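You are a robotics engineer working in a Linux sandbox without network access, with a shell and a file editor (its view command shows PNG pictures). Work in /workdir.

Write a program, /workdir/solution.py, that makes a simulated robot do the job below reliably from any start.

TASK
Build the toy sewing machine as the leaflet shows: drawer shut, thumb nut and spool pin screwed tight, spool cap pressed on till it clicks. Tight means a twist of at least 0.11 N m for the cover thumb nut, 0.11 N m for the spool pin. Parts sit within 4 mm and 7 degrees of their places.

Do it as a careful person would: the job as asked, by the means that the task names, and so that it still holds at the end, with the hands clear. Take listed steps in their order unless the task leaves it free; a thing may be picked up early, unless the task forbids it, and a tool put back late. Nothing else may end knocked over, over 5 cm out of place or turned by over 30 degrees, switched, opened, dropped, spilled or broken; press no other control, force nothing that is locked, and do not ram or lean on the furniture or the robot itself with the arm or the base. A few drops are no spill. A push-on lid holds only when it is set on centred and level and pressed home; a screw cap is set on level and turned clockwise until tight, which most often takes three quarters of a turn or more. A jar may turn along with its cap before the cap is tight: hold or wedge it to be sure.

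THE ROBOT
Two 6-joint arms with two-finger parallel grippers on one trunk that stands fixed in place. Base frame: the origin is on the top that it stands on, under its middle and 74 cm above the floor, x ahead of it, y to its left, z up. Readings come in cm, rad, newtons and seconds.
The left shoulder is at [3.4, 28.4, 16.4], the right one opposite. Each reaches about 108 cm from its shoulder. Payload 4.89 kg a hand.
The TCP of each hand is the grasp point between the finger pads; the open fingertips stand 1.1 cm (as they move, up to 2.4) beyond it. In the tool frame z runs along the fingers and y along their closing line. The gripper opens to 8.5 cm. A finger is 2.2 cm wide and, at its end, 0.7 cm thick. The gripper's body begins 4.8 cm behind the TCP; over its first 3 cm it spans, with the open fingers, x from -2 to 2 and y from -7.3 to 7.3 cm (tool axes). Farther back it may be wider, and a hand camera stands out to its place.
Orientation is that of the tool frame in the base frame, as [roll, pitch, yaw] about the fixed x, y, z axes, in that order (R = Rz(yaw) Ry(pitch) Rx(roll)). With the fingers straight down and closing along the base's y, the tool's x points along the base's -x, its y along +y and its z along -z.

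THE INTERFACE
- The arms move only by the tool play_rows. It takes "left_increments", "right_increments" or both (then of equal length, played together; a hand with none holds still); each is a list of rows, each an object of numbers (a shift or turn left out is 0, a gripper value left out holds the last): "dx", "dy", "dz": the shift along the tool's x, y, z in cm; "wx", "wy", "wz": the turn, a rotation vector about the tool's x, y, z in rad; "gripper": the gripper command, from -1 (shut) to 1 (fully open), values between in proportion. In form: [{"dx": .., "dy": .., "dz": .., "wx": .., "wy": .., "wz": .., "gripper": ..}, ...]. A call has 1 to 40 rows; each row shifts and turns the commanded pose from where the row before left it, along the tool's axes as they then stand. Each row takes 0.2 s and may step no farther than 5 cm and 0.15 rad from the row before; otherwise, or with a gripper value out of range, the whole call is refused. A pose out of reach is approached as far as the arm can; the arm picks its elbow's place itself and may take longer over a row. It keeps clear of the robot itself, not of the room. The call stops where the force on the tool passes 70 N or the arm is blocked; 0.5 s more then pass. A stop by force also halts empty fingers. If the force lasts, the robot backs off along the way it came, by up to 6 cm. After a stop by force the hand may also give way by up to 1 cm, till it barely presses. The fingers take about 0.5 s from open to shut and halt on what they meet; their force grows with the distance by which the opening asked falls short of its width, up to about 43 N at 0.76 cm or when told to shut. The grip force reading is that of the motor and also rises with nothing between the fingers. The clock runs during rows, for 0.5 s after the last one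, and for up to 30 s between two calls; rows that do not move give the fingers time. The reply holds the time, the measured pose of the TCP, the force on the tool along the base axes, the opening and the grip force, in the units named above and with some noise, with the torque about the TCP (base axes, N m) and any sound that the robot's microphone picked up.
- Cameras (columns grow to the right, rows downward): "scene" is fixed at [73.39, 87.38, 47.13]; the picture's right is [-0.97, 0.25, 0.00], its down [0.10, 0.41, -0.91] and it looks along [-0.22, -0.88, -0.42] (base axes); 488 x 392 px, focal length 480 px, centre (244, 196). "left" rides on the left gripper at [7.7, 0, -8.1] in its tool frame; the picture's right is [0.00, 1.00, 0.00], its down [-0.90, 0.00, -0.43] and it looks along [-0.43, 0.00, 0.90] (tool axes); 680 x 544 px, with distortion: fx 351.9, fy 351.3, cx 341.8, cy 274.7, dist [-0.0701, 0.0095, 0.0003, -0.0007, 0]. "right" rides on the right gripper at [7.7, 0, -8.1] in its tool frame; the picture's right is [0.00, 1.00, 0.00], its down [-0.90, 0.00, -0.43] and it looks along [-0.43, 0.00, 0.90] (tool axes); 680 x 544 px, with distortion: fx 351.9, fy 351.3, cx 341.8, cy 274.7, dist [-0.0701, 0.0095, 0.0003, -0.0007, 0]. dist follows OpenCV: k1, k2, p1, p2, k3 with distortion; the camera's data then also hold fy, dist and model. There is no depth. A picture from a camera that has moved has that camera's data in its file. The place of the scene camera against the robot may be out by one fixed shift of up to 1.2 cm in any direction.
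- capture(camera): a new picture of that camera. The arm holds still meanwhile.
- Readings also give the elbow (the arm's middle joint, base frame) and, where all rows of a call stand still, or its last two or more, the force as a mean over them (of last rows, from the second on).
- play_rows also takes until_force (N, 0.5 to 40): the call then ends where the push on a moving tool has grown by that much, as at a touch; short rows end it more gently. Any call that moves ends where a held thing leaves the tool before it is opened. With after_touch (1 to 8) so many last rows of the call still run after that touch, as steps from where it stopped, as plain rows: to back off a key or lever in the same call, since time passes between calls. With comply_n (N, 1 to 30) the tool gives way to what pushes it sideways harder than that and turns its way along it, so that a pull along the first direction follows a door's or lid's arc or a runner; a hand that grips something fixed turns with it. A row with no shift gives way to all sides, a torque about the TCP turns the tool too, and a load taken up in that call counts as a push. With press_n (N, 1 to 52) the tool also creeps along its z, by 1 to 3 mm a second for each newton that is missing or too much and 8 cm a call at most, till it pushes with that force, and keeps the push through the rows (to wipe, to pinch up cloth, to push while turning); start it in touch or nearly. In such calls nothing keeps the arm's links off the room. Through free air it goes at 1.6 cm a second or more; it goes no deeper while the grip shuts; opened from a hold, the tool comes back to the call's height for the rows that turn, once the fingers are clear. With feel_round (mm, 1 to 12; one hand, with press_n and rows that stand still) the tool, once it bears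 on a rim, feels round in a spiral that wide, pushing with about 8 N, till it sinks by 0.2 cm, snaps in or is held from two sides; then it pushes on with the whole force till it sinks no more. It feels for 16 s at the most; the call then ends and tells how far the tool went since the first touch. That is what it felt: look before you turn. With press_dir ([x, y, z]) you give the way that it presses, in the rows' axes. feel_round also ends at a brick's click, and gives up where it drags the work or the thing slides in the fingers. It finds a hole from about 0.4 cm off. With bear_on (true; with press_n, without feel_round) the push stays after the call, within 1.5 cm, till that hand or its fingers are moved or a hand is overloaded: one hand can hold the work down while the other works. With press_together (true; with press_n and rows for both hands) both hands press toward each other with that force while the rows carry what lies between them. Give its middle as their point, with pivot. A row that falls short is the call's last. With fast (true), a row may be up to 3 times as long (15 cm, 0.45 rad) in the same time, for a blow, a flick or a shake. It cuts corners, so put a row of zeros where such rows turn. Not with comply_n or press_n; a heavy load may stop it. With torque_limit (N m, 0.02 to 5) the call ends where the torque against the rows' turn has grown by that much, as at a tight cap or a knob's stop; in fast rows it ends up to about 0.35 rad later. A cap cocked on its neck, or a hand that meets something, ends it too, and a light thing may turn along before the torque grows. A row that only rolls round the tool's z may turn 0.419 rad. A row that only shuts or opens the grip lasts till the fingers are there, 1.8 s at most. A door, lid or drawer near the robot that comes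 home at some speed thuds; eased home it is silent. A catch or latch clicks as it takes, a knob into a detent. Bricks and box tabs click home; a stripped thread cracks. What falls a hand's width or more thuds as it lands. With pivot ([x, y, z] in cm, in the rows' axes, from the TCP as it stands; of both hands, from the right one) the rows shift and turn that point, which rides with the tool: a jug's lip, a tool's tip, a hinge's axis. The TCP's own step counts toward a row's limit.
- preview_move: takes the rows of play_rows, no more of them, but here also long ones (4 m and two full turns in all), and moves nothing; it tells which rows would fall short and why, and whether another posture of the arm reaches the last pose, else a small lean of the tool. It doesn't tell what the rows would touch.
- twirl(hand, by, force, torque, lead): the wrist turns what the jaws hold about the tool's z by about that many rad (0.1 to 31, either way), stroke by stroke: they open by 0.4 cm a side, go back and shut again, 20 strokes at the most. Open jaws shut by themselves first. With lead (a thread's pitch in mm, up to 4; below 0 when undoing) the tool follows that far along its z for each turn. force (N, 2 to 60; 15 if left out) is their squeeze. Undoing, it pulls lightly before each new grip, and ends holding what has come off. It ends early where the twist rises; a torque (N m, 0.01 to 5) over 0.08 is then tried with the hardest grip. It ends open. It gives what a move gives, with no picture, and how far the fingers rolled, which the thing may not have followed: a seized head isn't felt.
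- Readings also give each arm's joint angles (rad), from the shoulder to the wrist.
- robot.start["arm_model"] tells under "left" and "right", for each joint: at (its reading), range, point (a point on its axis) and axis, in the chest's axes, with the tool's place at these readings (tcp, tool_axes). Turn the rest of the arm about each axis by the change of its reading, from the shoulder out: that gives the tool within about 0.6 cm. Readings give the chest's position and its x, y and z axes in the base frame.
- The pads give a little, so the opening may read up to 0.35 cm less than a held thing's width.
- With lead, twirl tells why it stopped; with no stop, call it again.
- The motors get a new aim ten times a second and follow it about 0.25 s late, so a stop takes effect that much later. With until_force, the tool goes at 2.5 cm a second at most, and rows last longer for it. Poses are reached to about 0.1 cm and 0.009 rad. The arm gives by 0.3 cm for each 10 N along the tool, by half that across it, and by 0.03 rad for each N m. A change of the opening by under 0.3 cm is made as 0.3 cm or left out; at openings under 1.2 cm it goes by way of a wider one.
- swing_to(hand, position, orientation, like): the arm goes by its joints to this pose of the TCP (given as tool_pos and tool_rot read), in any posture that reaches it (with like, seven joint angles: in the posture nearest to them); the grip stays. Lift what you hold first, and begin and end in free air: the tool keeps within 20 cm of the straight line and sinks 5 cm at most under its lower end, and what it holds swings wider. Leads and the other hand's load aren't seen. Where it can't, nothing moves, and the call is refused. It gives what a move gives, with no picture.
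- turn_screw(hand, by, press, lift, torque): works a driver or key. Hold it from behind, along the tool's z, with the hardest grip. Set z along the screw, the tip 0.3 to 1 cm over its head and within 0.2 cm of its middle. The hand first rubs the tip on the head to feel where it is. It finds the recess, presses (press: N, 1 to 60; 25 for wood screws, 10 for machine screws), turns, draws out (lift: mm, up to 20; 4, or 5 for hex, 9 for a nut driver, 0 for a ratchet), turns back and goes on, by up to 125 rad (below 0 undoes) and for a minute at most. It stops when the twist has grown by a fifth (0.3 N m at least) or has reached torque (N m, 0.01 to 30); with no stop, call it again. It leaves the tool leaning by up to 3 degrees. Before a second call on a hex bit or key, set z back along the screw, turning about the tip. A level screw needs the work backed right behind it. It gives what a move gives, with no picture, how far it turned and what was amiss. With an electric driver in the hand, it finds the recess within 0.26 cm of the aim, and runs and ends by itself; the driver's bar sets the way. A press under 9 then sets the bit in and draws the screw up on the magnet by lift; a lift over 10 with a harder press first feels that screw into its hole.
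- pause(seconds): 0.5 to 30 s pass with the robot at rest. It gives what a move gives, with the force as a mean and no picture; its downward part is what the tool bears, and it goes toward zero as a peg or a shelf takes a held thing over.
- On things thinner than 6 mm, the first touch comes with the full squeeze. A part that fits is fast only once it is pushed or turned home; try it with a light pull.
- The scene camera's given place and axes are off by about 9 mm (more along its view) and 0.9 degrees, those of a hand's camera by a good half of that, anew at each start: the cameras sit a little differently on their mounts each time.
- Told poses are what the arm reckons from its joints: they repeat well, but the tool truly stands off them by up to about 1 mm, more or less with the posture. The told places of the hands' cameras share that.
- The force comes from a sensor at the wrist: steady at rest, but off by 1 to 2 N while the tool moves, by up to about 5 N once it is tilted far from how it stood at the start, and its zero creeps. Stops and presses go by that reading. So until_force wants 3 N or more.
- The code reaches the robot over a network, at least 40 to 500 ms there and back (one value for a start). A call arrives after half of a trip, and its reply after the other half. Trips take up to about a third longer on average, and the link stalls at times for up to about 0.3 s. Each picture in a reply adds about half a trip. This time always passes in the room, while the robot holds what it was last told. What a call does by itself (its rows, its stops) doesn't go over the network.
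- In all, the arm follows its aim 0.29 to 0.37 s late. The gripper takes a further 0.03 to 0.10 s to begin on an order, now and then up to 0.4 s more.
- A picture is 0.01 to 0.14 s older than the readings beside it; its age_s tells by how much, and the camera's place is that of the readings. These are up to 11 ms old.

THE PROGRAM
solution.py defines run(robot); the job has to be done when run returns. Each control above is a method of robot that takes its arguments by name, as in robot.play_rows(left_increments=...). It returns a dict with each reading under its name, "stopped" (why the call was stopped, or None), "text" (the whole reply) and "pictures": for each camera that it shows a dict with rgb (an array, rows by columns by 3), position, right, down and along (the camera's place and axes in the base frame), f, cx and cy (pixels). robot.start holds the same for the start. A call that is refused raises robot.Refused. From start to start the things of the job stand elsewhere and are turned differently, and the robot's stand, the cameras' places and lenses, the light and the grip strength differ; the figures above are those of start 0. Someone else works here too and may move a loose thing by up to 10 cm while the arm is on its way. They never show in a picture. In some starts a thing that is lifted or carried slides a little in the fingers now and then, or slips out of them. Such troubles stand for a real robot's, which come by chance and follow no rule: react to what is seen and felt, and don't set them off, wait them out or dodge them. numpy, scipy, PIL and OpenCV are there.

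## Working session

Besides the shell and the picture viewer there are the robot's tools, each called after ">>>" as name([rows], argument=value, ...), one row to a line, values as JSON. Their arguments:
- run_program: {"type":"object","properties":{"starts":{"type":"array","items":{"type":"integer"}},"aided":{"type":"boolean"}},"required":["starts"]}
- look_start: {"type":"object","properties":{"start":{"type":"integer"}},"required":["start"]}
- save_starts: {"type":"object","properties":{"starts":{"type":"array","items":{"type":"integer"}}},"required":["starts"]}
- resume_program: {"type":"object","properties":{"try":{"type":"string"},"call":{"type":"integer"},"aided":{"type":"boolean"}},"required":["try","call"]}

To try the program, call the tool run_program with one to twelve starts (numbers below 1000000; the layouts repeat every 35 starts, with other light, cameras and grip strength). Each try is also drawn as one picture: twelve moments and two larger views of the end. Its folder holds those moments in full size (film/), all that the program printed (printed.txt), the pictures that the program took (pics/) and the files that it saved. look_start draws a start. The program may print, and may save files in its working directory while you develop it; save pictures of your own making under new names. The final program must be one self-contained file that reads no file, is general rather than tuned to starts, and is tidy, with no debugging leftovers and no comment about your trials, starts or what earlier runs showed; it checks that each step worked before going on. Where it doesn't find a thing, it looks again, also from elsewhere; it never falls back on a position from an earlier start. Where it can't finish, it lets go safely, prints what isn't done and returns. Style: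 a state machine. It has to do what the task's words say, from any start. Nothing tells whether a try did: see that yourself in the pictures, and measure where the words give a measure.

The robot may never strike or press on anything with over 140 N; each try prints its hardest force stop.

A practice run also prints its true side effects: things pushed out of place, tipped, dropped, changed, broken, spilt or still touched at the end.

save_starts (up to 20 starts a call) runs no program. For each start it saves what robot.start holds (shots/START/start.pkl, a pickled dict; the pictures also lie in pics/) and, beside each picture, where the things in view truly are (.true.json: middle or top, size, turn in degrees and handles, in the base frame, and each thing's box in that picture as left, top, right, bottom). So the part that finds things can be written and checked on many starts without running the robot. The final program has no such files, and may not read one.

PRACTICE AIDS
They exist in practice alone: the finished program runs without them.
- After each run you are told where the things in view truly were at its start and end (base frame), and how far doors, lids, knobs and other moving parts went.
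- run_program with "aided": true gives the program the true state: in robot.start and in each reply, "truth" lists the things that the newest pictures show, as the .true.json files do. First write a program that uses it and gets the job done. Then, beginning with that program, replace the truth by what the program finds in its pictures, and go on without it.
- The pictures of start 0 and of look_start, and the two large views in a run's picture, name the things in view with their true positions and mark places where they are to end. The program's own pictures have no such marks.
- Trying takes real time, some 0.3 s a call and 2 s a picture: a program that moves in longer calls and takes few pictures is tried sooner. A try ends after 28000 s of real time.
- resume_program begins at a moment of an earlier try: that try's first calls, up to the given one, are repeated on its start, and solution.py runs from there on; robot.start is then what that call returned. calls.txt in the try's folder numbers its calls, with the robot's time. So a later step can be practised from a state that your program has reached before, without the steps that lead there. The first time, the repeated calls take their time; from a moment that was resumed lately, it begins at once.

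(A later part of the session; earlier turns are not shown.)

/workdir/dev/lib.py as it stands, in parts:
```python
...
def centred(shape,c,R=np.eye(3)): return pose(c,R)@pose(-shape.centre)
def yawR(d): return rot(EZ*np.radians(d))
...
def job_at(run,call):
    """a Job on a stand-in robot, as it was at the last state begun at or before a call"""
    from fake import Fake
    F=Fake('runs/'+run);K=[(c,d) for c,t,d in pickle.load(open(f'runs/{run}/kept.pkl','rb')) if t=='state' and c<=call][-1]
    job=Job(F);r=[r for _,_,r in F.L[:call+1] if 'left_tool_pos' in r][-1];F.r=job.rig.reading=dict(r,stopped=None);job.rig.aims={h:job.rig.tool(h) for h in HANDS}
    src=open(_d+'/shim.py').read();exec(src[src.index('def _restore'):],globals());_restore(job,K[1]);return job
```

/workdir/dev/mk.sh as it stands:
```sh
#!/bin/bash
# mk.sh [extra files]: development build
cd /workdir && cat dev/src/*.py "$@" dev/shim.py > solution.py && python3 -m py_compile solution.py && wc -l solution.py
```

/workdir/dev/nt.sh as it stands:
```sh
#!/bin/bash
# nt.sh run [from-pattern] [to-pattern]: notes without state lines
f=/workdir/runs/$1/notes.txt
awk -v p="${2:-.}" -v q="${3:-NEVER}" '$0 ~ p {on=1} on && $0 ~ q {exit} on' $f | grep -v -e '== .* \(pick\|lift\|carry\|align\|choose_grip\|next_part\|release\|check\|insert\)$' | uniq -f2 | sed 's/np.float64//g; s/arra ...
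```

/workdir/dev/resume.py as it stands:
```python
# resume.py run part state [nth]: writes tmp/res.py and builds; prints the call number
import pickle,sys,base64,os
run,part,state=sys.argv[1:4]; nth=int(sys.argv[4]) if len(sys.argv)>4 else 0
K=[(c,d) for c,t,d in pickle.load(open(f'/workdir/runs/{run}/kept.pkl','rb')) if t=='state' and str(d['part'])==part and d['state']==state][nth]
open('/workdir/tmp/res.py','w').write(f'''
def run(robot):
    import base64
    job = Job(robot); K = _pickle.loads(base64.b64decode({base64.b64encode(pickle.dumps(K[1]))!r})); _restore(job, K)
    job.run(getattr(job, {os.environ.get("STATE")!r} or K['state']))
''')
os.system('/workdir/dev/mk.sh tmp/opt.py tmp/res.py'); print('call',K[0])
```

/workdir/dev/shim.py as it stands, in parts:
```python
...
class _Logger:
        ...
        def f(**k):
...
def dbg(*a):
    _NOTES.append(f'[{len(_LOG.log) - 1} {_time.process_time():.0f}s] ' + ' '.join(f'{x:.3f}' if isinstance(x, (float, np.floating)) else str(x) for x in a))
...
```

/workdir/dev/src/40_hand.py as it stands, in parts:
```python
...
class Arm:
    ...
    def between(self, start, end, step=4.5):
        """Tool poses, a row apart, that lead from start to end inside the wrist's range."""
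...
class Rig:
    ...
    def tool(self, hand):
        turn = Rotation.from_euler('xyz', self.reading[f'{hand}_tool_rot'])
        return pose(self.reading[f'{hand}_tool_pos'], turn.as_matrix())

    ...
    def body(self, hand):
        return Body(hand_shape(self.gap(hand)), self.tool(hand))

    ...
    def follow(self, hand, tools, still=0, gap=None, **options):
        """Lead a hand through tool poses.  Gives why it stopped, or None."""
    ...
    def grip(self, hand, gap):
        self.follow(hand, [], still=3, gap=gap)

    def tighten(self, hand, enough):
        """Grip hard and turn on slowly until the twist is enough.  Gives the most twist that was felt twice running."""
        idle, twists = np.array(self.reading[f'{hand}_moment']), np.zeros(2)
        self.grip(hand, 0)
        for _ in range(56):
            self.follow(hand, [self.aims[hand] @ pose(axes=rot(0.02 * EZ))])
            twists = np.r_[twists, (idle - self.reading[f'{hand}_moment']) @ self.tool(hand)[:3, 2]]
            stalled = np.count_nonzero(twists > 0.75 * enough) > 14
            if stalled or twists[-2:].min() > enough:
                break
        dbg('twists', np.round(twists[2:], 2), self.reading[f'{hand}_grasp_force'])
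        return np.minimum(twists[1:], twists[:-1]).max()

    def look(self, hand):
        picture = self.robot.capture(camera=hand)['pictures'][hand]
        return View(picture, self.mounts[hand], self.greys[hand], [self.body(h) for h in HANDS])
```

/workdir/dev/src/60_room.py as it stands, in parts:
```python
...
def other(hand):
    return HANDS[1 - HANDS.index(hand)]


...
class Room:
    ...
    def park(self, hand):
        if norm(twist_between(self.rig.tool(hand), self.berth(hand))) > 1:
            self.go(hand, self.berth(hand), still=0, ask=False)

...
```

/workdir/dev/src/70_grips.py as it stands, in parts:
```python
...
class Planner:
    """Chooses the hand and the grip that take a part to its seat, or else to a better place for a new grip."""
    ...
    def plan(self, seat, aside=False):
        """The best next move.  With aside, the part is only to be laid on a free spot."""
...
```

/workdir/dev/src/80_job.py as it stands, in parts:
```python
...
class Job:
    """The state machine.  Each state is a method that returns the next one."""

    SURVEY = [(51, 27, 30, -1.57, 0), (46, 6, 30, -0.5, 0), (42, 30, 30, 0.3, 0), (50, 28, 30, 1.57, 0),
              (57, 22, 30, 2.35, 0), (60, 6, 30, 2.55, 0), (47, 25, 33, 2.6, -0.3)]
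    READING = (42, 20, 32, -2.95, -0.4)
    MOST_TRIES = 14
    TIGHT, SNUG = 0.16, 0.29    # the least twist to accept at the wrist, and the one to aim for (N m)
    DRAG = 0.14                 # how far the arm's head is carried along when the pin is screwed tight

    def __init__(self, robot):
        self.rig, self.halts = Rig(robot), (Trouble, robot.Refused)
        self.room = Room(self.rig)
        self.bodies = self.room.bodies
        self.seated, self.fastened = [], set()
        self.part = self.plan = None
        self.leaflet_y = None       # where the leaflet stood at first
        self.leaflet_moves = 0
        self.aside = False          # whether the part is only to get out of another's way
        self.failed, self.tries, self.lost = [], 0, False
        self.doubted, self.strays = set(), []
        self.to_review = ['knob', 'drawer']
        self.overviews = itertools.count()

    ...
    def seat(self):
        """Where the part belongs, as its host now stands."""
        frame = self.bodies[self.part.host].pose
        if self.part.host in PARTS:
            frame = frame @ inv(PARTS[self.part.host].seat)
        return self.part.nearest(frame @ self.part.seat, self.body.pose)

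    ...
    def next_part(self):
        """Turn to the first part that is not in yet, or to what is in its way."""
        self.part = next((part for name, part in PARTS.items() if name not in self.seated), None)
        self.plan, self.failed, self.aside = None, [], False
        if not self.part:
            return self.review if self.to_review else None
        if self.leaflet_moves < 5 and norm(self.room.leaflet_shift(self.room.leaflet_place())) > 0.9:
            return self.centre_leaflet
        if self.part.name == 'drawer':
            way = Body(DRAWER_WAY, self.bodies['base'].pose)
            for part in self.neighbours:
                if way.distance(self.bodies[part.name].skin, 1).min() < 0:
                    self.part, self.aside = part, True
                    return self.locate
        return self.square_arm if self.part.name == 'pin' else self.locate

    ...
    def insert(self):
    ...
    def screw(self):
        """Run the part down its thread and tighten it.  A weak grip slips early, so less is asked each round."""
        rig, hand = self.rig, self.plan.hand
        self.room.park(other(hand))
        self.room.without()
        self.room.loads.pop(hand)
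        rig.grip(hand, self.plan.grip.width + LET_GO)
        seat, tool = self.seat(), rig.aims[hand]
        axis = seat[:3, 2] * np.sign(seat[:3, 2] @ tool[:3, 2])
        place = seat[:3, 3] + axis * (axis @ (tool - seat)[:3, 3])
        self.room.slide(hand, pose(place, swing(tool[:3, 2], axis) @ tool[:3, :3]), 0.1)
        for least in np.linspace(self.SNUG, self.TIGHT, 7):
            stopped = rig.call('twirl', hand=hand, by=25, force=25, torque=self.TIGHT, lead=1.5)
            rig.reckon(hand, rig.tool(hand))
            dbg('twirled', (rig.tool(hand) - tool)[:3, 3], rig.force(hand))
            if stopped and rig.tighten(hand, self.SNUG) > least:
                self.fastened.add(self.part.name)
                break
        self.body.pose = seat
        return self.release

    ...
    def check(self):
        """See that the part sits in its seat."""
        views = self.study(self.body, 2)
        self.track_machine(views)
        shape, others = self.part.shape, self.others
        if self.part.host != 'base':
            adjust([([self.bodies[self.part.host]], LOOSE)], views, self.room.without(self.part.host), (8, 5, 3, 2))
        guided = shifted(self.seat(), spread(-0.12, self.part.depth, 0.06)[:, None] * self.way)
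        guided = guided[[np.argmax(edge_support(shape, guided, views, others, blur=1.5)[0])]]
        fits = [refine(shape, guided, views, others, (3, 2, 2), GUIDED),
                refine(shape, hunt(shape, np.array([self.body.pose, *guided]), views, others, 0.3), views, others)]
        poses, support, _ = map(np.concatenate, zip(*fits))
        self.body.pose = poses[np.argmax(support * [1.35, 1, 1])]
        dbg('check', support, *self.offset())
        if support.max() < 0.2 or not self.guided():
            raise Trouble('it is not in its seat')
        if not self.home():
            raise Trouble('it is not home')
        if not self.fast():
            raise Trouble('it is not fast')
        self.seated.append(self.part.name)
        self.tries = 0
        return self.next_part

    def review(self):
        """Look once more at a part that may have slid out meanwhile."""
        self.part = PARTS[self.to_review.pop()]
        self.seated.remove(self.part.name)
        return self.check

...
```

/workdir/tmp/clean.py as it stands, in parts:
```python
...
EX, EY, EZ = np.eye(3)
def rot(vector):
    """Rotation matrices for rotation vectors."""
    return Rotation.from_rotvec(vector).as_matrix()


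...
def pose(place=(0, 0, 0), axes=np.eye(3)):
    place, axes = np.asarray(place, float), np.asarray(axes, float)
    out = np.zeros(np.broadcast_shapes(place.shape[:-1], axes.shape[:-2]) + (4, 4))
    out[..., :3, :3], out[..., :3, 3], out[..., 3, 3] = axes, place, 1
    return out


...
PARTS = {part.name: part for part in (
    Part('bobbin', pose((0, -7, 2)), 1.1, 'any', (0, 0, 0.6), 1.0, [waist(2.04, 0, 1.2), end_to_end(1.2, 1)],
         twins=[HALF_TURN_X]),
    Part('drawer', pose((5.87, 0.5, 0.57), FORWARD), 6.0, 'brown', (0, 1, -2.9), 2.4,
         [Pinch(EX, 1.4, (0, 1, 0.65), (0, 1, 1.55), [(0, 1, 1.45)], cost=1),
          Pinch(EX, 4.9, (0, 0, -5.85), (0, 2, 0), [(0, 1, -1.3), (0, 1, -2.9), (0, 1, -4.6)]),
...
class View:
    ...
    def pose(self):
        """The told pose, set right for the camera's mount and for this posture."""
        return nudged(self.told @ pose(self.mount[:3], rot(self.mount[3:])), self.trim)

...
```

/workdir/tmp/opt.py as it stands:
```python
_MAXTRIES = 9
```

```bash
cd /workdir && cat dev/src/70_grips.py; cat dev/lib.py
```

```text
# ---------------------------------------------------------------------- grips

STANDOFF, HOVER, LET_GO = 3.0, 1.2, 0.8


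@dataclass(eq=False)
class Grip:
    tool: np.ndarray      # the tool's pose in the part's frame
    width: float
    cost: float
    axial: bool           # whether the tool's z runs down the part's own


@functools.lru_cache(None)
def grips(part):
    """The ways in which a hand can hold a part; the firmer, the less they cost."""
    found, palm = [], Shape(PALM)
    for pinch in part.pinches:
        patch = grid(*[spread(a, b, 0.1) for a, b in zip(pinch.lo, pinch.hi)])
        tip, fingers = finger_tip(pinch.width), hand_probes(hand_shape(pinch.width + LET_GO), True)
        ahead = -EZ if pinch.axis[2] == 0 else -EY
        sides = (1,) if part.round and pinch.axis[2] == 0 else (1, -1)
        asides, depths = (0, -0.45, 0.45), (-0.1, 0.15, 0.38, 0.6, 0.85, 1.3)
        if len(patch) < 25:
            asides, depths = (0, -0.25, 0.25, -0.5, 0.5), (-0.1, 0.03, 0.15, 0.27, 0.42, 0.6, 0.85, 1.3)
        for (rank, aim), side, angle in itertools.product(
                enumerate(pinch.aims or [patch.mean(0)]), sides, np.arange(24) * np.pi / 12):
            axes = np.array([np.cross(side * pinch.axis, ahead), side * pinch.axis, ahead]).T @ rot(angle * EY)
            for aside, deep in itertools.product(asides, depths):
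                tool = pose(aim, axes) @ pose((aside, 0, deep - tip))
                touch = put(inv(tool), patch)[:, [0, 2]] - [0, tip]
                touch = touch[(np.abs(touch - [0, -1.85]) < [1.05, 1.8]).all(1)]
                if len(touch) < 5 or (part.shape.distance(put(tool, fingers[:, :3])) - fingers[:, 3]).min() < 0.12:
                    continue
                if palm.distance(put(inv(tool), part.shape.skin[::2])).min() < 0.35:
                    continue
                across, along = np.abs(touch.mean(0))
                cost = 0.2 / norm(touch.std(0)) + 0.2 / along + 0.4 * across + max(along - 1.3, 0)
                axial = angle == aside == pinch.cost == 0
                found.append(Grip(tool, pinch.width, cost + 0.25 * rank + pinch.cost, axial))
    return found


def backed(tools, by):
    return tools @ pose(-by * EZ)


@dataclass
class Plan:
    hand: str
    grip: Grip
    opening: float
    start: np.ndarray     # the part's pose where it is taken
    end: np.ndarray       # and where it is let go
    path: np.ndarray      # from there to where it hovers before
    final: bool           # whether it goes to its seat
    short: float          # and how far short of that it is let go
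    cost: float


class Planner:
    """Chooses the hand and the grip that take a part to its seat, or else to a better place for a new grip."""

    FIRM = ('mat', 'base', 'holders')

    def __init__(self, room, part, seated, failed, ignored=()):
        self.room, self.part, self.failed = room, part, failed
        self.body, self.others = room.bodies[part.name], room.without(part.name, *ignored)
        self.way = room.bodies['base'].pose[:3, :3] @ part.way
        self.short = part.short if part.finish == 'shut' else 0
        self.firm = [room.bodies[name] for name in (*self.FIRM, *seated)]
        self.loose = [body for body in self.others if body not in self.firm]
        self.way_out = room.way_out(part)
        self.kept_free = [] if 'drawer' in seated else [Body(DRAWER_WAY, room.bodies['base'].pose)]

    def plan(self, seat, aside=False):
        """The best next move.  With aside, the part is only to be laid on a free spot."""
        if self.pinned():
            return None
        choice = every = grips(self.part)
        for hand, (_, held) in self.room.loads.items():
            axial = abs(held[2, 2]) > 0.99 and norm(held[:2, 3]) < 0.5
            choice = [Grip(inv(held), round(self.room.rig.gap(hand), 1), 0, axial)]
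        best = None
        for short in sorted({self.short, self.short + self.part.sinks}):
            ends = self.part.variants(shifted(seat, short * self.way))
            if not (aside or best):
                best = self.search(list(filter(self.seats, choice)), ends, short)
        if best and best.cost < 4.5:
            return best
        some = [grip for i, grip in enumerate(every) if grip.axial or i * 0.618034 % 1 * len(every) < 700]
        holding = np.array([grip.cost for grip in some])
        ahead = np.where(list(map(self.seats, some)), 1.4 * holding + self.rough_costs(some, ends).min(2), np.inf)
        for rests in filter(len, self.rests(seat)):
            onward = np.zeros(len(rests))
            if not aside:
                there = self.rough_costs(some, rests)
                onward = np.minimum((there + ahead[..., None]).min((0, 1)), 12) + 0.7 * (1 + len(self.failed))
                ahead = np.minimum(ahead, holding + (there + onward).min(2))
            move = self.search(choice, rests, onward=onward)
            if move and not (best and best.cost < move.cost):
                best = move
            if best and best.cost < (3 if aside else 7.5):
                break
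        return best

    def pinned(self):
        """Whether the part would push a loose thing on its way out."""
        corners = np.cumsum([np.zeros(3), *self.way_out], 0)
        shifts = np.linspace(corners[:-1], corners[1:], 12).reshape(-1, 1, 3)
        room = self.room.clearance(self.body.skin + shifts, 0, self.loose, -9)
        return not self.room.loads and room.min() < min(room[0] - 0.2, 0.25)

    def seats(self, grip):
        """Whether a grip will do for the last move."""
        return grip.axial or self.part.finish != 'screw'

    def rests(self, seat):
        """Sets of poses on free spots of the mat: the right way up, a quarter turn from it, and as the part lies."""
        shape, mat = self.part.shape, self.room.bodies['mat']
        around = [body for body in self.others if body is not mat] + self.kept_free
        spots = put(mat.pose, grid(spread(-11, 11, 1), spread(-34, 34, 1), [1.5]))
        free = np.min([body.distance(spots, 9) for body in around], 0)
        worth, places = free - 0.06 * norm(spots - self.body.centre) - 0.15 * np.abs(spots[:, 0] - 52), []
        for _ in range(4):
            places.append(spots[np.argmax(worth)])
            worth[norm(spots - places[-1]) < 7] = -np.inf
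        squat = shape.size[2] < 1.2 * shape.size[0] and self.part.round and seat[2, 2] > 0.9
        for axes in (rot([0 * EX] + [0.35 * EX, -0.35 * EX] * bool(squat)) @ self.part.seat[:3, :3],
                     rot(np.array([EX, -EX, EY, -EY]) * np.pi / 2) @ self.part.seat[:3, :3],
                     settled(shape, self.part.variants(self.body.pose)[0], [mat])[:3, :3]):
            axes = (SPINS[::2, None, :3, :3] @ axes).reshape(-1, 3, 3)
            poses = pose(np.array(places)[:, None], axes).reshape(-1, 4, 4) @ pose(-shape.centre)
            poses[:, 2, 3] += MAT.hi[2] - put(poses, shape.skin)[..., 2].min(1)
            points = put(poses, shape.skin[::4])
            on_tip = self.part.plugged & (poses[:, 2, 2] > 0.5)
            yield poses[(self.room.clearance(points, 0, around) > 0.8) & (ground(mat, points) > 0).all(1) & ~on_tip]

    def arm_costs(self, tools, slack=0.0):
        """For each hand, the cost of its arm's posture at tool poses."""
        costs = []
        for hand in HANDS:
            room, joints = self.room.arm_room(hand, tools, self.others, self.room.yielded(other(hand)))
            strain = (np.abs(joints - [0, 0.2, 1.7, 1.57, 1.57, 0]) / [1.9, 1.5, 1.5, 1.9, 1.5, 4.4]) ** 4
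            costs.append(np.where(room > 0.3 - slack, strain.sum(1) + 0.3 * (Room.AMPLE - room) ** 2, np.inf))
        return np.array(costs)

    def hand_costs(self, tools, width, rough=False):
        """The cost of the hand's leaning and of its coming near other things as it opens or shuts."""
        firm = np.minimum(*[self.room.hand_room(tools, width + by, self.firm, 0, rough) for by in (0, LET_GO)])
        lean = np.arccos(np.clip(-tools[:, 2, 2], -1, 1))
        costs = np.where(firm > 0.11, 0.012 / np.maximum(firm, 0.1) ** 2, np.inf)
        some = np.isfinite(costs)
        if some.any():
            loose = self.room.hand_room(tools[some], width + LET_GO, self.loose, -9, rough)
            costs[some] += np.where(loose > 0.05, 0.25 / np.maximum(loose, 0.05) - 0.125, np.inf)
        return costs + lean ** 2 + 0.3 * lean ** 4 + 2 * tools[:, 2, 1] ** 2

    def rough_costs(self, choice, frames):
        """For each hand, grip and pose of the part, about the least that holding it there may cost."""
        tools = frames @ np.array([grip.tool for grip in choice])[:, None]
        costs = np.full((2, *tools.shape[:2]), np.inf)
        some = tools[..., 2, 2] < 0.03
        if some.any():
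            _, first, alike = np.unique(np.round(tools[some][:, :3, :2].reshape(-1, 6) * 30), True, True, axis=0)
            costs[:, some] = self.arm_costs(tools[some][first], 0.3)[:, alike.ravel()]
        widths = np.array([grip.width for grip in choice])[:, None]
        for width in np.unique(widths):
            some = np.isfinite(costs).any(0) & (widths == width)
            if some.any():
                costs[:, some] += self.hand_costs(tools[some], width, rough=True)
        return costs

    def true_costs(self, grip, frames, rough, path, onward=0.0):
        """For each hand, the least cost of holding the part at one of these poses, and that pose."""
        which = np.unique([i for row in rough for i in np.argsort(row)[:48] if np.isfinite(row[i])])
        frames, onward = frames[which], np.broadcast_to(onward, len(frames))[which]
        tools = frames @ grip.tool
        costs = self.hand_costs(tools, grip.width) + 0.3 * (norm(unit(path)[:2]) - tools[:, :2, 0] @ unit(path)[:2])
        costs += onward + 5 * (1 - np.abs(frames[:, 2, :3]).max(1))
        for plan in self.failed:
            costs += 0.6 * (np.trace(inv(plan.start @ plan.grip.tool) @ tools, axis1=1, axis2=2) > 3.7)
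        along = np.vstack([tools, backed(tools, STANDOFF / 2), backed(tools, STANDOFF), shifted(tools, path)])
        clear = self.room.hand_room(along[len(tools):], grip.width + LET_GO, self.others).reshape(3, -1).min(0)
        costs = np.where(clear > 0.1, costs, np.inf) + self.arm_costs(along).reshape(2, 4, -1).max(1)
        return costs.min(1), frames[costs.argmin(1)]

    def search(self, choice, ends, short=0.0, onward=0.0):
        """The best move to one of the ends: so far short of the seat, or rests with the cost of going on from each."""
        starts, final = self.part.variants(self.body.pose), np.isscalar(onward)
        path = self.way * (self.part.depth - short + HOVER) if final else EZ * HOVER
        if not (choice and len(ends)):
            return None
        held = np.where([hand in self.room.loads for hand in HANDS], 0, np.inf)
        taking = held[:, None, None] if self.room.loads else self.rough_costs(choice, starts)
        possible = np.isfinite(taking).any((0, 2))
        if not possible.any():
            return None
        choice, taking = list(itertools.compress(choice, possible)), taking[:, possible]
        leaving = self.rough_costs(choice, ends) + onward
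        holding = np.array([grip.cost * (1 + 0.4 * final) for grip in choice])
        bounds, best = holding + (taking.min(2) + leaving.min(2)).min(0), None
        for count, i in enumerate(np.argsort(bounds)[:700]):
            if not bounds[i] + 0.02 * count < (best.cost if best else np.inf):
                break
            take, start = ((held, [self.body.pose] * 2) if self.room.loads
                           else self.true_costs(choice[i], starts, taking[:, i], self.way_out[0]))
            if np.isinf(take).all():
                continue
            leave, end = self.true_costs(choice[i], ends, leaving[:, i], path, onward)
            for hand, cost, *poses in zip(HANDS, holding[i] + take + leave, start, end):
                if cost < (best.cost if best else np.inf):
                    best = Plan(hand, choice[i], 0, *poses, path, final, max(short, self.part.short), cost)
        if best:
            best.opening = self.widest(best)
        return best

    def widest(self, plan):
        """The widest opening of some that leaves the hand room on its way in."""
        tools = backed(plan.start @ plan.grip.tool, np.linspace(0, STANDOFF, 4)[:, None])
        gaps = np.minimum(plan.grip.width + np.array([2.0, 1.4, LET_GO]), OPEN)
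        rooms = np.array([[self.room.hand_room(tools, gap, bodies, table).min()
                           for bodies, table in ((self.firm, 0), (self.loose, -9))] for gap in gaps])
        return gaps[np.argmax((rooms >= np.minimum(rooms[-1] - 0.02, 0.5)).all(1))]


def touches(room, hands, points, push, stroke, names, besides=(), costs=0.0):
    """Poses from which shut fingertips can push on one of the points, the best first, as (hand, pose).

    All along the stroke the hand has to clear all but the named bodies, and the other hand at each of besides.
    """
    bodies = room.without(*names)
    leans = grid(*[[0, -0.2, 0.2, -0.45, 0.45]] * 2, [0])
    axes = (room.bodies['base'].pose[:3, :3] @ rot(leans)[:, None] @ SPINS[::6, :3, :3] @ DOWN).reshape(-1, 3, 3)
    tips = put(pose(axes=axes), grid([-1.1, 1.1], [-0.75, 0.75], finger_tip(0) - np.array([0, 1.0])))
    middle = tips.mean(1)
    front = middle + push * ((tips - middle[:, None]) @ push).max(1)[:, None]
    tools = pose(points[:, None] - front, axes).reshape(-1, 4, 4)
    along = np.vstack([shifted(tools, by * push) for by in (-HOVER, stroke)])
    free = room.hand_room(along, 0, bodies).reshape(2, -1).min(0)
    probes = hand_probes(hand_shape(0), False)
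    probes = probes[probes[:, 2] < finger_tip(0) - 3.6]
    free = np.minimum(free, room.clearance(put(tools, probes[:, :3]), probes[:, 3], [room.bodies[n] for n in names]))
    worth = 2 * np.minimum(free, 0.9) - np.arccos(np.minimum(-tools[:, 2, 2], 1)) - 9 * (free < 0.12)
    worth -= np.repeat(costs * np.ones(len(points)), len(axes))
    found = []
    for hand in hands:
        rooms, joints = room.arm_room(hand, along[:len(tools)], room.without(), room.yielded(other(hand)))
        for beside in besides or [room.yielded(other(hand))]:
            rooms = np.minimum(rooms, room.arm_room(hand, along, bodies, beside)[0].reshape(2, -1).min(0))
        total = worth + 0.5 * rooms - 9 * (rooms < 0.3) - 0.1 * np.abs(joints[:, 5])
        for _ in range(8):
            best = np.argmax(total)
            found += [(total[best], hand, along[best])] * bool(total[best] > -3)
            total -= 0.3 * (norm(tools[:, :3, 3] - tools[best, :3, 3]) < 3) + 9 * (np.arange(len(tools)) == best)
    return [choice[1:] for choice in sorted(found, key=lambda choice: -choice[0])]


import os;os.environ["OMP_NUM_THREADS"]=os.environ["OPENBLAS_NUM_THREADS"]="1"
import glob,os,sys,pickle,time,json
_d=os.path.dirname(os.path.abspath(__file__))
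for _f in sorted(glob.glob(_d+'/src/*.py')): exec(compile(open(_f).read(),_f,'exec'))
np.set_printoptions(precision=3,suppress=True,linewidth=170)
def tool_pose(r,h): return pose(r[h+'_tool_pos'],Rotation.from_euler('xyz',r[h+'_tool_rot']).as_matrix())
def load_views(run,mounts=None):
    L=pickle.load(open(run+'/log.pkl','rb'))
    mounts=mounts or {h:np.zeros(6) for h in('left','right')}
    V=[]
    for l in L:
        r=l['prev']
        V.append(View(l['pic'],mounts.get(l['cam'],np.zeros(6)),np.ones(3,np.float32),[Body(hand_shape(r[h+'_finger_gap']),tool_pose(r,h)) for h in('left','right')]))
    return L,V,mounts
def draw(view,bodies,focus=None,scale=3,size=None,others=(),label='',plain=False):
    im=np.ascontiguousarray(view.rgb[:,:,::-1])
    x0=y0=0
    if focus is not None:
        px=view.project(focus.skin)[0];c=(px.min(0)+px.max(0))/2;r=min(np.ptp(px,axis=0).max()/2*1.15+8,340)
        x0,y0=int(c[0]-r),int(c[1]-r);n=int(2*r)
        im=cv2.warpAffine(im,np.float32([[1,0,-x0],[0,1,-y0]]),(n,n))
        if size: scale=size/n
    im=cv2.resize(im,None,fx=scale,fy=scale,interpolation=cv2.INTER_CUBIC)
    for b in ([] if plain else bodies):
        m=match_edges(view,b.shape,b.pose[None],2,[o for o in list(bodies)+list(others) if o is not b])
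        for p,q in zip((view.project(m.point)[0]-[x0,y0]+0.5)*scale-0.5,m.support()):
            cv2.circle(im,(int(round(p[0])),int(round(p[1]))),1 if scale>1.4 else 0,(0,255,0) if q>0.3 else (255,0,255),-1)
    cv2.putText(im,label,(3,13),0,0.45,(0,0,0),3);cv2.putText(im,label,(3,13),0,0.45,(0,255,255),1)
    return im
def sheet(ims,cols,out='tmp/a.png'):
    H=max(i.shape[0] for i in ims);W=max(i.shape[1] for i in ims)
    M=np.zeros(((len(ims)+cols-1)//cols*H,cols*W,3),np.uint8)
    for k,i in enumerate(ims): M[k//cols*H:k//cols*H+i.shape[0],k%cols*W:k%cols*W+i.shape[1]]=i
    cv2.imwrite(out,M)
def centred(shape,c,R=np.eye(3)): return pose(c,R)@pose(-shape.centre)
def yawR(d): return rot(EZ*np.radians(d))
def load_log(run):
    L=pickle.load(open(run+'/log.pkl','rb'))
    files=sorted(f for f in glob.glob(run+'/pics/*.png'))
    files.sort(key=lambda f:int(os.path.basename(f).split('_')[0]))
    q={c:[f for f in files if f.endswith(c+'.png')] for c in('left','right','scene')}
    for name,k,r in L:
        for c,p in r.get('pictures',{}).items(): p['file']=q[c].pop(0) if q[c] else None
    return L
def with_rgb(p): return dict(p,rgb=np.ascontiguousarray(cv2.imread(p['file'])[:,:,::-1]) if p.get('file') else np.zeros((544,680,3),np.uint8))
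def log_views(run,mounts=None,calls=None):
    L=load_log(run);mounts=mounts or {h:np.zeros(6) for h in HANDS};V=[];last=L[0][2];G={h:np.ones(3,np.float32) for h in HANDS}
    for i,(name,k,r) in enumerate(L):
        if 'left_tool_pos' in r: last=r
        if name=='capture' and k['camera']!='scene' and (calls is None or i in calls):
            v=View(with_rgb(r['pictures'][k['camera']]),mounts[k['camera']],G[k['camera']],[Body(hand_shape(min(8.5,max(0,last[h+'_finger_gap']))),tool_pose(last,h)) for h in HANDS]);v.call=i;v.hand=k['camera'];V.append(v)
    return L,V,mounts
def dbg(*a): print(*[f'{x:.3f}' if isinstance(x,(float,np.floating)) else x for x in a])
def dbg_keep(*a): pass
def ortho(view,frame,xr,yr,res):
    xs=np.arange(xr[0],xr[1],res);ys=np.arange(yr[0],yr[1],res)
    P=put(frame,grid(xs,ys,[0.]))
    px,ok=view.project(P);im=sample(view.rgb,px);im[~ok]=0
    return np.ascontiguousarray(im.reshape(len(xs),len(ys),3)[:,:,::-1])
def gridded(im,xr,yr,res,step=1,lab=1):
    im=im.copy()
    for x in np.arange(np.ceil(xr[0]/step)*step,xr[1],step):
        for y in np.arange(np.ceil(yr[0]/step)*step,yr[1],step):
            cv2.circle(im,(int(round((y-yr[0])/res)),int(round((x-xr[0])/res))),1,(255,120,0),-1)
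            if x<xr[0]+step and abs(y/lab-round(y/lab))<1e-6: cv2.putText(im,f'{y:g}',(int((y-yr[0])/res)-6,im.shape[0]-3),0,0.35,(255,0,0),1)
        if abs(x/lab-round(x/lab))<1e-6: cv2.putText(im,f'{x:g}',(0,int((x-xr[0])/res)+4),0,0.35,(255,0,0),1)
    return im
TRUE={'toy drawer':'drawer','toy bobbin':'bobbin','toy needle plate':'plate','toy thimble':'thimble','toy pincushion':'pincushion','toy pillar':'pillar','tension knob':'knob','toy arm':'arm','handwheel shaft':'shaft','top cover':'cover','needle bar':'needle bar','presser bar':'presser bar','toy spool':'spool','cover thumb nut':'nut','spool pin':'pin','spool cap':'cap','toy machine bed':'base'}
def truths(L,lo=0,hi=10**9):
    T={}
    for n,k,r in L[lo:hi]:
        for t in r.get('truth') or []: T[TRUE.get(t['name'],t['name'])]=t
    return T
SURVEYS=sorted(glob.glob('/workdir/runs/00[89]_*')+glob.glob('/workdir/runs/010_*'),key=lambda r:int(r.split('start')[1]))
def pmap(f,items):
    import multiprocessing as mp
    with mp.get_context('fork').Pool(2) as p:
        for r in p.imap(f,items): yield r
cv2.setNumThreads(1)
def job_at(run,call):
    """a Job on a stand-in robot, as it was at the last state begun at or before a call"""
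    from fake import Fake
    F=Fake('runs/'+run);K=[(c,d) for c,t,d in pickle.load(open(f'runs/{run}/kept.pkl','rb')) if t=='state' and c<=call][-1]
    job=Job(F);r=[r for _,_,r in F.L[:call+1] if 'left_tool_pos' in r][-1];F.r=job.rig.reading=dict(r,stopped=None);job.rig.aims={h:job.rig.tool(h) for h in HANDS}
    src=open(_d+'/shim.py').read();exec(src[src.index('def _restore'):],globals());_restore(job,K[1]);return job
```

```bash
cd /workdir && cat > tmp/t62.py <<'E'
import sys;sys.path.insert(0,'dev')
from lib import *
j=job_at('034_start37',525)
j.seated.remove('plate');j.part=PARTS['plate']
for name,P in (('on base',centred(j.part.shape,[42.8,-2.4,5.2],yawR(19)@rot(-0.14*EY))),('on mat',centred(j.part.shape,[52,-15,1.45],yawR(19)))):
    j.body.pose=P;t=time.time()
    p=Planner(j.room,j.part,j.seated,[]).plan(j.seat())
    print(name,time.time()-t,p and (p.hand,p.final,p.cost,p.grip.width,[(f@p.grip.tool)[:3,2] for f in (p.start,p.end)]))
E
python3 tmp/t62.py
```

```text
on base 5.514483213424683 ('left', False, np.float64(10.851481678148994), 7.6, [array([ 0.37 ,  0.127, -0.92 ]), array([-0.254,  0.049, -0.966])])
on mat 3.3475069999694824 ('left', False, np.float64(7.9537228274206715), 4.8, [array([-0.084,  0.245, -0.966]), array([-0.837, -0.483, -0.259])])
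```

```bash
cd /workdir && python3 - <<'E'
from dev.ed import *
sub(80,"""    TIGHT, SNUG = 0.16, 0.29    # the least twist to accept at the wrist, and the one to aim for (N m)
    DRAG = 0.14                 # how far the arm's head is carried along when the pin is screwed tight
""","""    TIGHT = 0.16                        # the least twist to accept at the wrist (N m)
    SNUG = {'nut': 0.22, 'pin': 0.29}   # the twist to aim for; part of the pin's goes into raising the arm
    DRAG = 0.14                         # how far the arm's head is carried along when the pin is screwed tight
    REVIEWS = {'pin': ['plate'], 'cap': ['knob', 'drawer']}     # what to look at again once a part is in
""")
sub(80,"        self.to_review = ['knob', 'drawer']\n","        self.to_review = []\n")
sub(80,"""        if not self.part:
            return self.review if self.to_review else None
""","""        if self.to_review:
            return self.review
        if not self.part:
            return None
""")
sub(80,"""        self.seated.append(self.part.name)
""","""        self.seated.append(self.part.name)
        self.to_review += self.REVIEWS.get(self.part.name, [])
""")
sub(80,"that may have slid out meanwhile","that may have been shaken out meanwhile")
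sub(80,"""        rig, hand = self.rig, self.plan.hand
        self.room.park(other(hand))""","""        rig, hand, snug = self.rig, self.plan.hand, self.SNUG[self.part.name]
        self.room.park(other(hand))""")
sub(80,"np.linspace(self.SNUG, self.TIGHT, 7)","np.linspace(snug, self.TIGHT, 7)")
sub(80,"rig.tighten(hand, self.SNUG)","rig.tighten(hand, snug)")
between(40,"    def tighten(","    def look(",'''    def twist(self, hand, angle):
        """Roll the tool a little.  Gives the twist against that, as the wrist reads it."""
        self.follow(hand, [self.aims[hand] @ pose(axes=rot(angle * EZ))])
        return -self.tool(hand)[:3, 2] @ self.reading[f'{hand}_moment']

    def tighten(self, hand, enough):
        """Grip hard, turn on slowly until the twist is enough, and ease off.  Gives the most felt twice running."""
        idle, twists = self.twist(hand, 0), np.zeros(2)
        self.grip(hand, 0)
        for _ in range(56):
            twists = np.r_[twists, self.twist(hand, 0.02) - idle]
            stalled = np.count_nonzero(twists > 0.75 * enough) > 14
            if stalled or twists[-2:].min() > enough:
                break
        left = twists[-1]
        for _ in range(4):
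            if left > 0.09:
                left = self.twist(hand, -0.01) - idle
        dbg('twists', np.round(twists[2:], 2), left, self.reading[f'{hand}_grasp_force'])
        return np.minimum(twists[1:], twists[:-1]).max()

''')
E
python3 dev/resume.py 034_start37 pin check; sed -i 's/    job.run(/    job.to_review = []; job.run(/' tmp/res.py; dev/mk.sh tmp/opt.py tmp/res.py; tail -c 200 tmp/res.py
```

```text
2719 solution.py
call 521
2719 solution.py
GEDKNh8uyDe/7BBMA07jMr/T+TEtMzMDQJR0lGKMBWZpbmFslIiMBXNob3J0lEc/5mZmZmZmZmpWAQAAaKlorEMIIPW0T7oB8j+UhpRSlHV1Lg==')); _restore(job, K)
    job.to_review = []; job.run(getattr(job, None or K['state']))
```

>>> resume_program(try="034_start37", call=521, aided=true)

```text
start 37: the program ran to its end; ended at 2429 s after 295 calls; force stops 0; side effects: none; picture: runs/038_start37/film.png
truly, at the start (base frame, cm): toy drawer middle [62.0, -32.2, 2.0], turned 10.0 degrees; toy bobbin middle [35.6, 15.7, 1.6], turned -27.0 degrees; toy needle plate middle [59.5, -15.0, 2.2], turned 90.0 degrees; toy thimble middle [61.0, 19.1, 2.1], turned -113.0 degrees; toy pincushion middle [54.3, 21.0, 2.5], turned -64.0 degrees; toy pillar middle [35.3, 22.6, 4.9], turned 67.0 degrees; tension knob middle [57.4, 36.5, 4.0], turned 90.0 degrees; toy arm middle [38.5, -20.6, 4.6], turned 90.0 degrees; handwheel shaft middle [52.0, -19.9, 4.1], turned 90.0 degrees; top cover middle [45.5, -23.0, 1.7], turned 90.0 degrees; needle bar middle [39.0, 32.4, 6.0], turned 90.0 degrees; presser bar middle [39.0, 37.6, 6.7], turned 90.0 degrees; toy spool middle [31.3, 32.4, 1.5], turned -89.0 degrees; cover thumb nut middle [43.2, 30.7, 1.7], turned 148.0 degrees; spool pin middle [44.9, 38.8, 2.2], turned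 104.0 degrees; spool cap middle [59.4, 12.3, 1.7], turned -159.0 degrees
truly, at the end (base frame, cm): toy drawer middle [48.2, 6.2, 2.6], turned 100.0 degrees; toy bobbin middle [45.8, -1.9, 3.6], turned 14.0 degrees; toy needle plate middle [42.7, -2.4, 5.2], turned -71.0 degrees; toy thimble middle [48.7, 6.2, 5.5], turned -129.0 degrees; toy pincushion middle [40.5, 4.9, 5.9], turned -78.0 degrees; toy pillar middle [43.4, 12.0, 8.3], turned 100.0 degrees; tension knob middle [45.6, 12.3, 8.2], turned 100.0 degrees; toy arm middle [44.6, 5.0, 12.9], turned 100.0 degrees; handwheel shaft middle [44.7, 9.3, 13.2], turned 100.0 degrees; top cover middle [44.1, 7.6, 14.7], turned 99.0 degrees; needle bar middle [39.0, 32.4, 6.0], turned 90.0 degrees; presser bar middle [39.0, 37.6, 6.7], turned 90.0 degrees; toy spool middle [31.3, 32.4, 1.5], turned -89.0 degrees; cover thumb nut middle [43.7, 4.4, 16.1], turned 92.0 degrees; spool pin middle [42.6, 10.8, 19.1], turned -92.0 degrees; spool cap middle [59.4, 12.3, 1.7], turned -159.0 degrees
plate: it is not in its seat
plate: it is not where it was
plate: it is not where it was
plate: it is not where it was
plate: it is not where it was
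plate: it is not where it was
plate: it is not where it was
plate: it is not where it was
plate: it is not where it was
dev stop
calls 296 cpu 132
```

```bash
cd /workdir && dev/nt.sh 038_start37 0 110 | cut -c1-200 | head -40; sed -n 1,94p dev/src/50_find.py | grep -n "def \|class "; sed -n 136,221p dev/src/50_find.py
```

```text
[4] machine .56 [-.08 .10 .00]
[4] swing -.00 307.11 288.06
[4] check [.46 .46 .46] .04 .00 .00
[4] == needle bar review
[8] machine .48 [-.01 -.02 -.00]
[8] swing -.02 42.34 42.32
[8] check [.13 .22 .20] .19 .68 .03
[8] TROUBLE it is not in its seat
[8] == plate recover
[8] == plate locate
[14] located .07 .27 .09 [46.68 -2.02 4.75 ] tilt 5.16
[14] TROUBLE it is not where it was
[14] == plate recover
[14] == plate search
[22] find_near plate []
[22] == plate resurvey
[26] leaflet .59 2 [ .01 -.02 -.00] [21.94 1.09 13.28]
[60] find_all: not seen set() moved {'plate': ([16.75, 21.15, 2.56])}
[60] == plate locate
[70] located .09 .87 .07 [17.23 21.47 2.71] tilt 103.34
[70] TROUBLE it is not where it was
[70] == plate recover
[70] == plate search
[80] find_near plate []
[80] == plate resurvey
[84] leaflet .49 2 [ .34 -.18 -.00] [21.95 1.08 13.29 ]
[116] find_all: not seen set() moved {'plate': ([20.98, 21.24 , 4.46])}
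[116] == plate locate
[120] look: no way left
[123] located .07 .20 .21 [20.81 21.83 4.52] tilt 95.06
[123] TROUBLE it is not where it was
[123] == plate recover
[123] == plate resurvey
[128] leaflet .50 2 [-.00 .01 .00] [22.29 .93 13.29]
[160] find_all: not seen set() moved {}
[160] == plate locate
[167] located .07 .24 .17 [21.63 21.86 4.53] tilt 94.85
[167] TROUBLE it is not where it was
[167] == plate recover
[167] == plate search
3:def yellowness(views, points):
14:def find_oblong(image, corner, step, size, yaws, rim=3.0):
30:def find_mat_and_base(views, mounts):
46:def find_leaflet(views, mat):
65:def best_views(views, place, count):
78:def hovering(shape, poses, others):
87:def settled(shape, frame, others):
    """Whether two bodies take up much of the same room."""
    if norm(one.centre - another.centre) > one.shape.reach + another.shape.reach:
        return False
    return any((a.distance(b.skin[::3], 1) < 0.1).mean() > 0.42 for a, b in ((one, another), (another, one)))


class Search:
    """Looks for parts in a set of views, keeping every sighting until the best ones fit together."""

    SURE, LEAST = 0.3, 0.18

    def __init__(self, views, names, bodies):
        self.views, self.names, self.mat = views, names, bodies['mat']
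        self.known = [body for name, body in bodies.items() if name not in names]
        self.sightings, self.tried = [], {name: [] for name in names}

    def best(self, least):
        """For as many parts as may be, a sighting that clashes with no better one."""
        chosen = {}
        for score, name, body in sorted(self.sightings, key=lambda s: -s[0] * s[2].shape.reach ** 0.3):
            if score > least and name not in chosen and not any(overlap(body, b) for b in chosen.values()):
                chosen[name] = body
        return chosen

    def consider(self, name, poses, rivals=True, **options):
        part = PARTS[name]
        views = best_views(self.views, put(poses[0], part.heart[None])[0], 6)
        if not views:
            return
        fitted, score = best_fit(part, poses, views, self.known, **options)
        body = Body(part.shape, fitted)
        sunk = any((known.distance(body.skin[::3], 1) < -0.3).mean() > 0.3 for known in self.known)
        if score < 0.13 or sunk or any(overlap(body, known) for known in self.known if known.shape in SHAPES.values()):
            return
        self.sightings.append((score, name, body))
        if rivals:
            self.consider_rivals(body)

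    def consider_rivals(self, body):
        """Try the other parts of about that size in a body's place."""
        for name in self.names:
            part = PARTS[name]
            if part.shape is not body.shape and np.abs(part.shape.size - body.shape.size).max() < 1.1:
                turned = pose(body.centre, body.pose[:3, :3] @ SQUARE_TURNS) @ pose(-part.shape.centre)
                self.consider(name, part.distinct(turned, 6), rivals=False)

    def scan(self, lo, hi, counts):
        """Try the blobs between two corners, more of them in each round, for the parts still in doubt."""
        for view in self.views:
            view.colours = view.colours or Colours(view, self.mat)
        for count in counts:
            sure = self.best(self.SURE)
            wanted = [PARTS[name] for name in self.names if name not in sure]
            if not wanted:
                break
            known = [body for body in self.known if body is not self.mat] + list(sure.values())
            volume = Volume(self.views, known, sorted({part.paint for part in wanted}), lo, hi)
            for part in wanted:
                if part.paint == 'any' and not self.tried[part.name]:
                    for upright in find_rings(part, self.views, self.mat, lo, hi, 3):
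                        self.consider(part.name, upright[None], reach=0.3)
                for place in volume.peaks(part.paint, part.girth, volume.seen, count):
                    if part.name in self.best(self.SURE) or any(norm(place - p) < 0.5 for p in self.tried[part.name]):
                        continue
                    self.tried[part.name].append(place)
                    self.consider(part.name, volume.guesses(part, place, self.mat))
        return self.best(self.LEAST)


def find_clutter(views, mat, known):
    """Posts that stand for whatever wide thing, such as a cloth, lies on the table beside the mat."""
    for view in views:
        view.colours = Colours(view, mat)
    spots = put(mat.pose, grid(spread(-34, 20, 1), spread(-70, 70, 1), [3]))
    total, count = np.zeros((2, len(spots)))
    for view in views:
        seen = view.sees(spots, known)
        plain = np.max([view.colours.like[paint] for paint in ('mat', 'wood', 'pink', 'brown', 'cream')], 0)
        total[seen] += sample(np.float32(plain < 0.3), view.project(spots[seen])[0] / 2)
        count[seen] += 1
    odd = ((total > 0.5 * count + 0.6) & (mat.distance(spots, 9) > 3)).reshape(55, -1)
    wide = ndimage.binary_opening(ndimage.binary_closing(odd), np.ones((7, 7)))
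    posts = [peg(x, y, 3, 0, 8, 'yellow') for x, y, _ in spots.reshape(55, -1, 3)[::4, ::4][wide[::4, ::4]]]
    return Body(Shape(*posts, step=3), pose()) if posts else None
```

```bash
cd /workdir && cat dev/mk.sh && cat tmp/opt.py && dev/mk.sh tmp/opt.py && wc -l solution.py dev/src/* && cat dev/final.py
```

```text
#!/bin/bash
# mk.sh [extra files]: development build
cd /workdir && cat dev/src/*.py "$@" dev/shim.py > solution.py && python3 -m py_compile solution.py && wc -l solution.py
_MAXTRIES = 9
2714 solution.py
  2714 solution.py
   307 dev/src/10_geometry.py
   242 dev/src/20_kit.py
   221 dev/src/30_vision.py
   215 dev/src/40_hand.py
   164 dev/src/45_colour.py
   221 dev/src/50_find.py
   285 dev/src/60_room.py
   258 dev/src/70_grips.py
   741 dev/src/80_job.py
  5368 total
"""clean build"""
import glob,re,ast,sys,subprocess
s=''.join(open(f).read() for f in sorted(glob.glob('/workdir/dev/src/*.py')))
s=''.join(l for l in s.splitlines(True) if not re.match(r'\s*dbg(_state|_keep)?\(',l))
def sub(a,b):
    global s
    assert s.count(a)==1,a; s=s.replace(a,b)
sub("def run(self, state=None):\n        state = state or self.survey","def run(self):\n        state = self.survey")
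sub("""    def force(self, hand):
        return np.array(self.reading.get(f'{hand}_mean force', self.reading[f'{hand}_wrist_force']))

""","")
s=s.rstrip('\n')+'\n'
assert 'dbg' not in s
out=sys.argv[1] if len(sys.argv)>1 else '/workdir/solution.py'
open(out,'w').write(s)
tree=ast.parse(s)
for i,l in enumerate(s.splitlines(),1):
    if len(l)>120: print('long',i,len(l),l.strip()[:60])
words=re.findall(r'\w+',s)
from collections import Counter
C=Counter(words)
for n in ast.walk(tree):
    if isinstance(n,(ast.FunctionDef,ast.ClassDef)) and C[n.name]<2 and not n.name.startswith('__'): print('unused def',n.name)
    if isinstance(n,ast.Attribute) and isinstance(n.ctx,ast.Store) and C[n.attr]<2: print('unused attr',n.attr)
    if isinstance(n,ast.Name) and isinstance(n.ctx,ast.Store) and C[n.id]<2: print('unused name',n.id)
    if isinstance(n,ast.FunctionDef):
        st={x.id for x in ast.walk(n) if isinstance(x,ast.Name) and isinstance(x.ctx,ast.Store)}|{a.arg for a in n.args.args}
        ld={x.id for x in ast.walk(n) if isinstance(x,ast.Name) and isinstance(x.ctx,ast.Load)}
        if st-ld-{'_','self'}: print('unused in',n.name,st-ld-{'_','self'})
print(len(s.splitlines()),'lines')
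```

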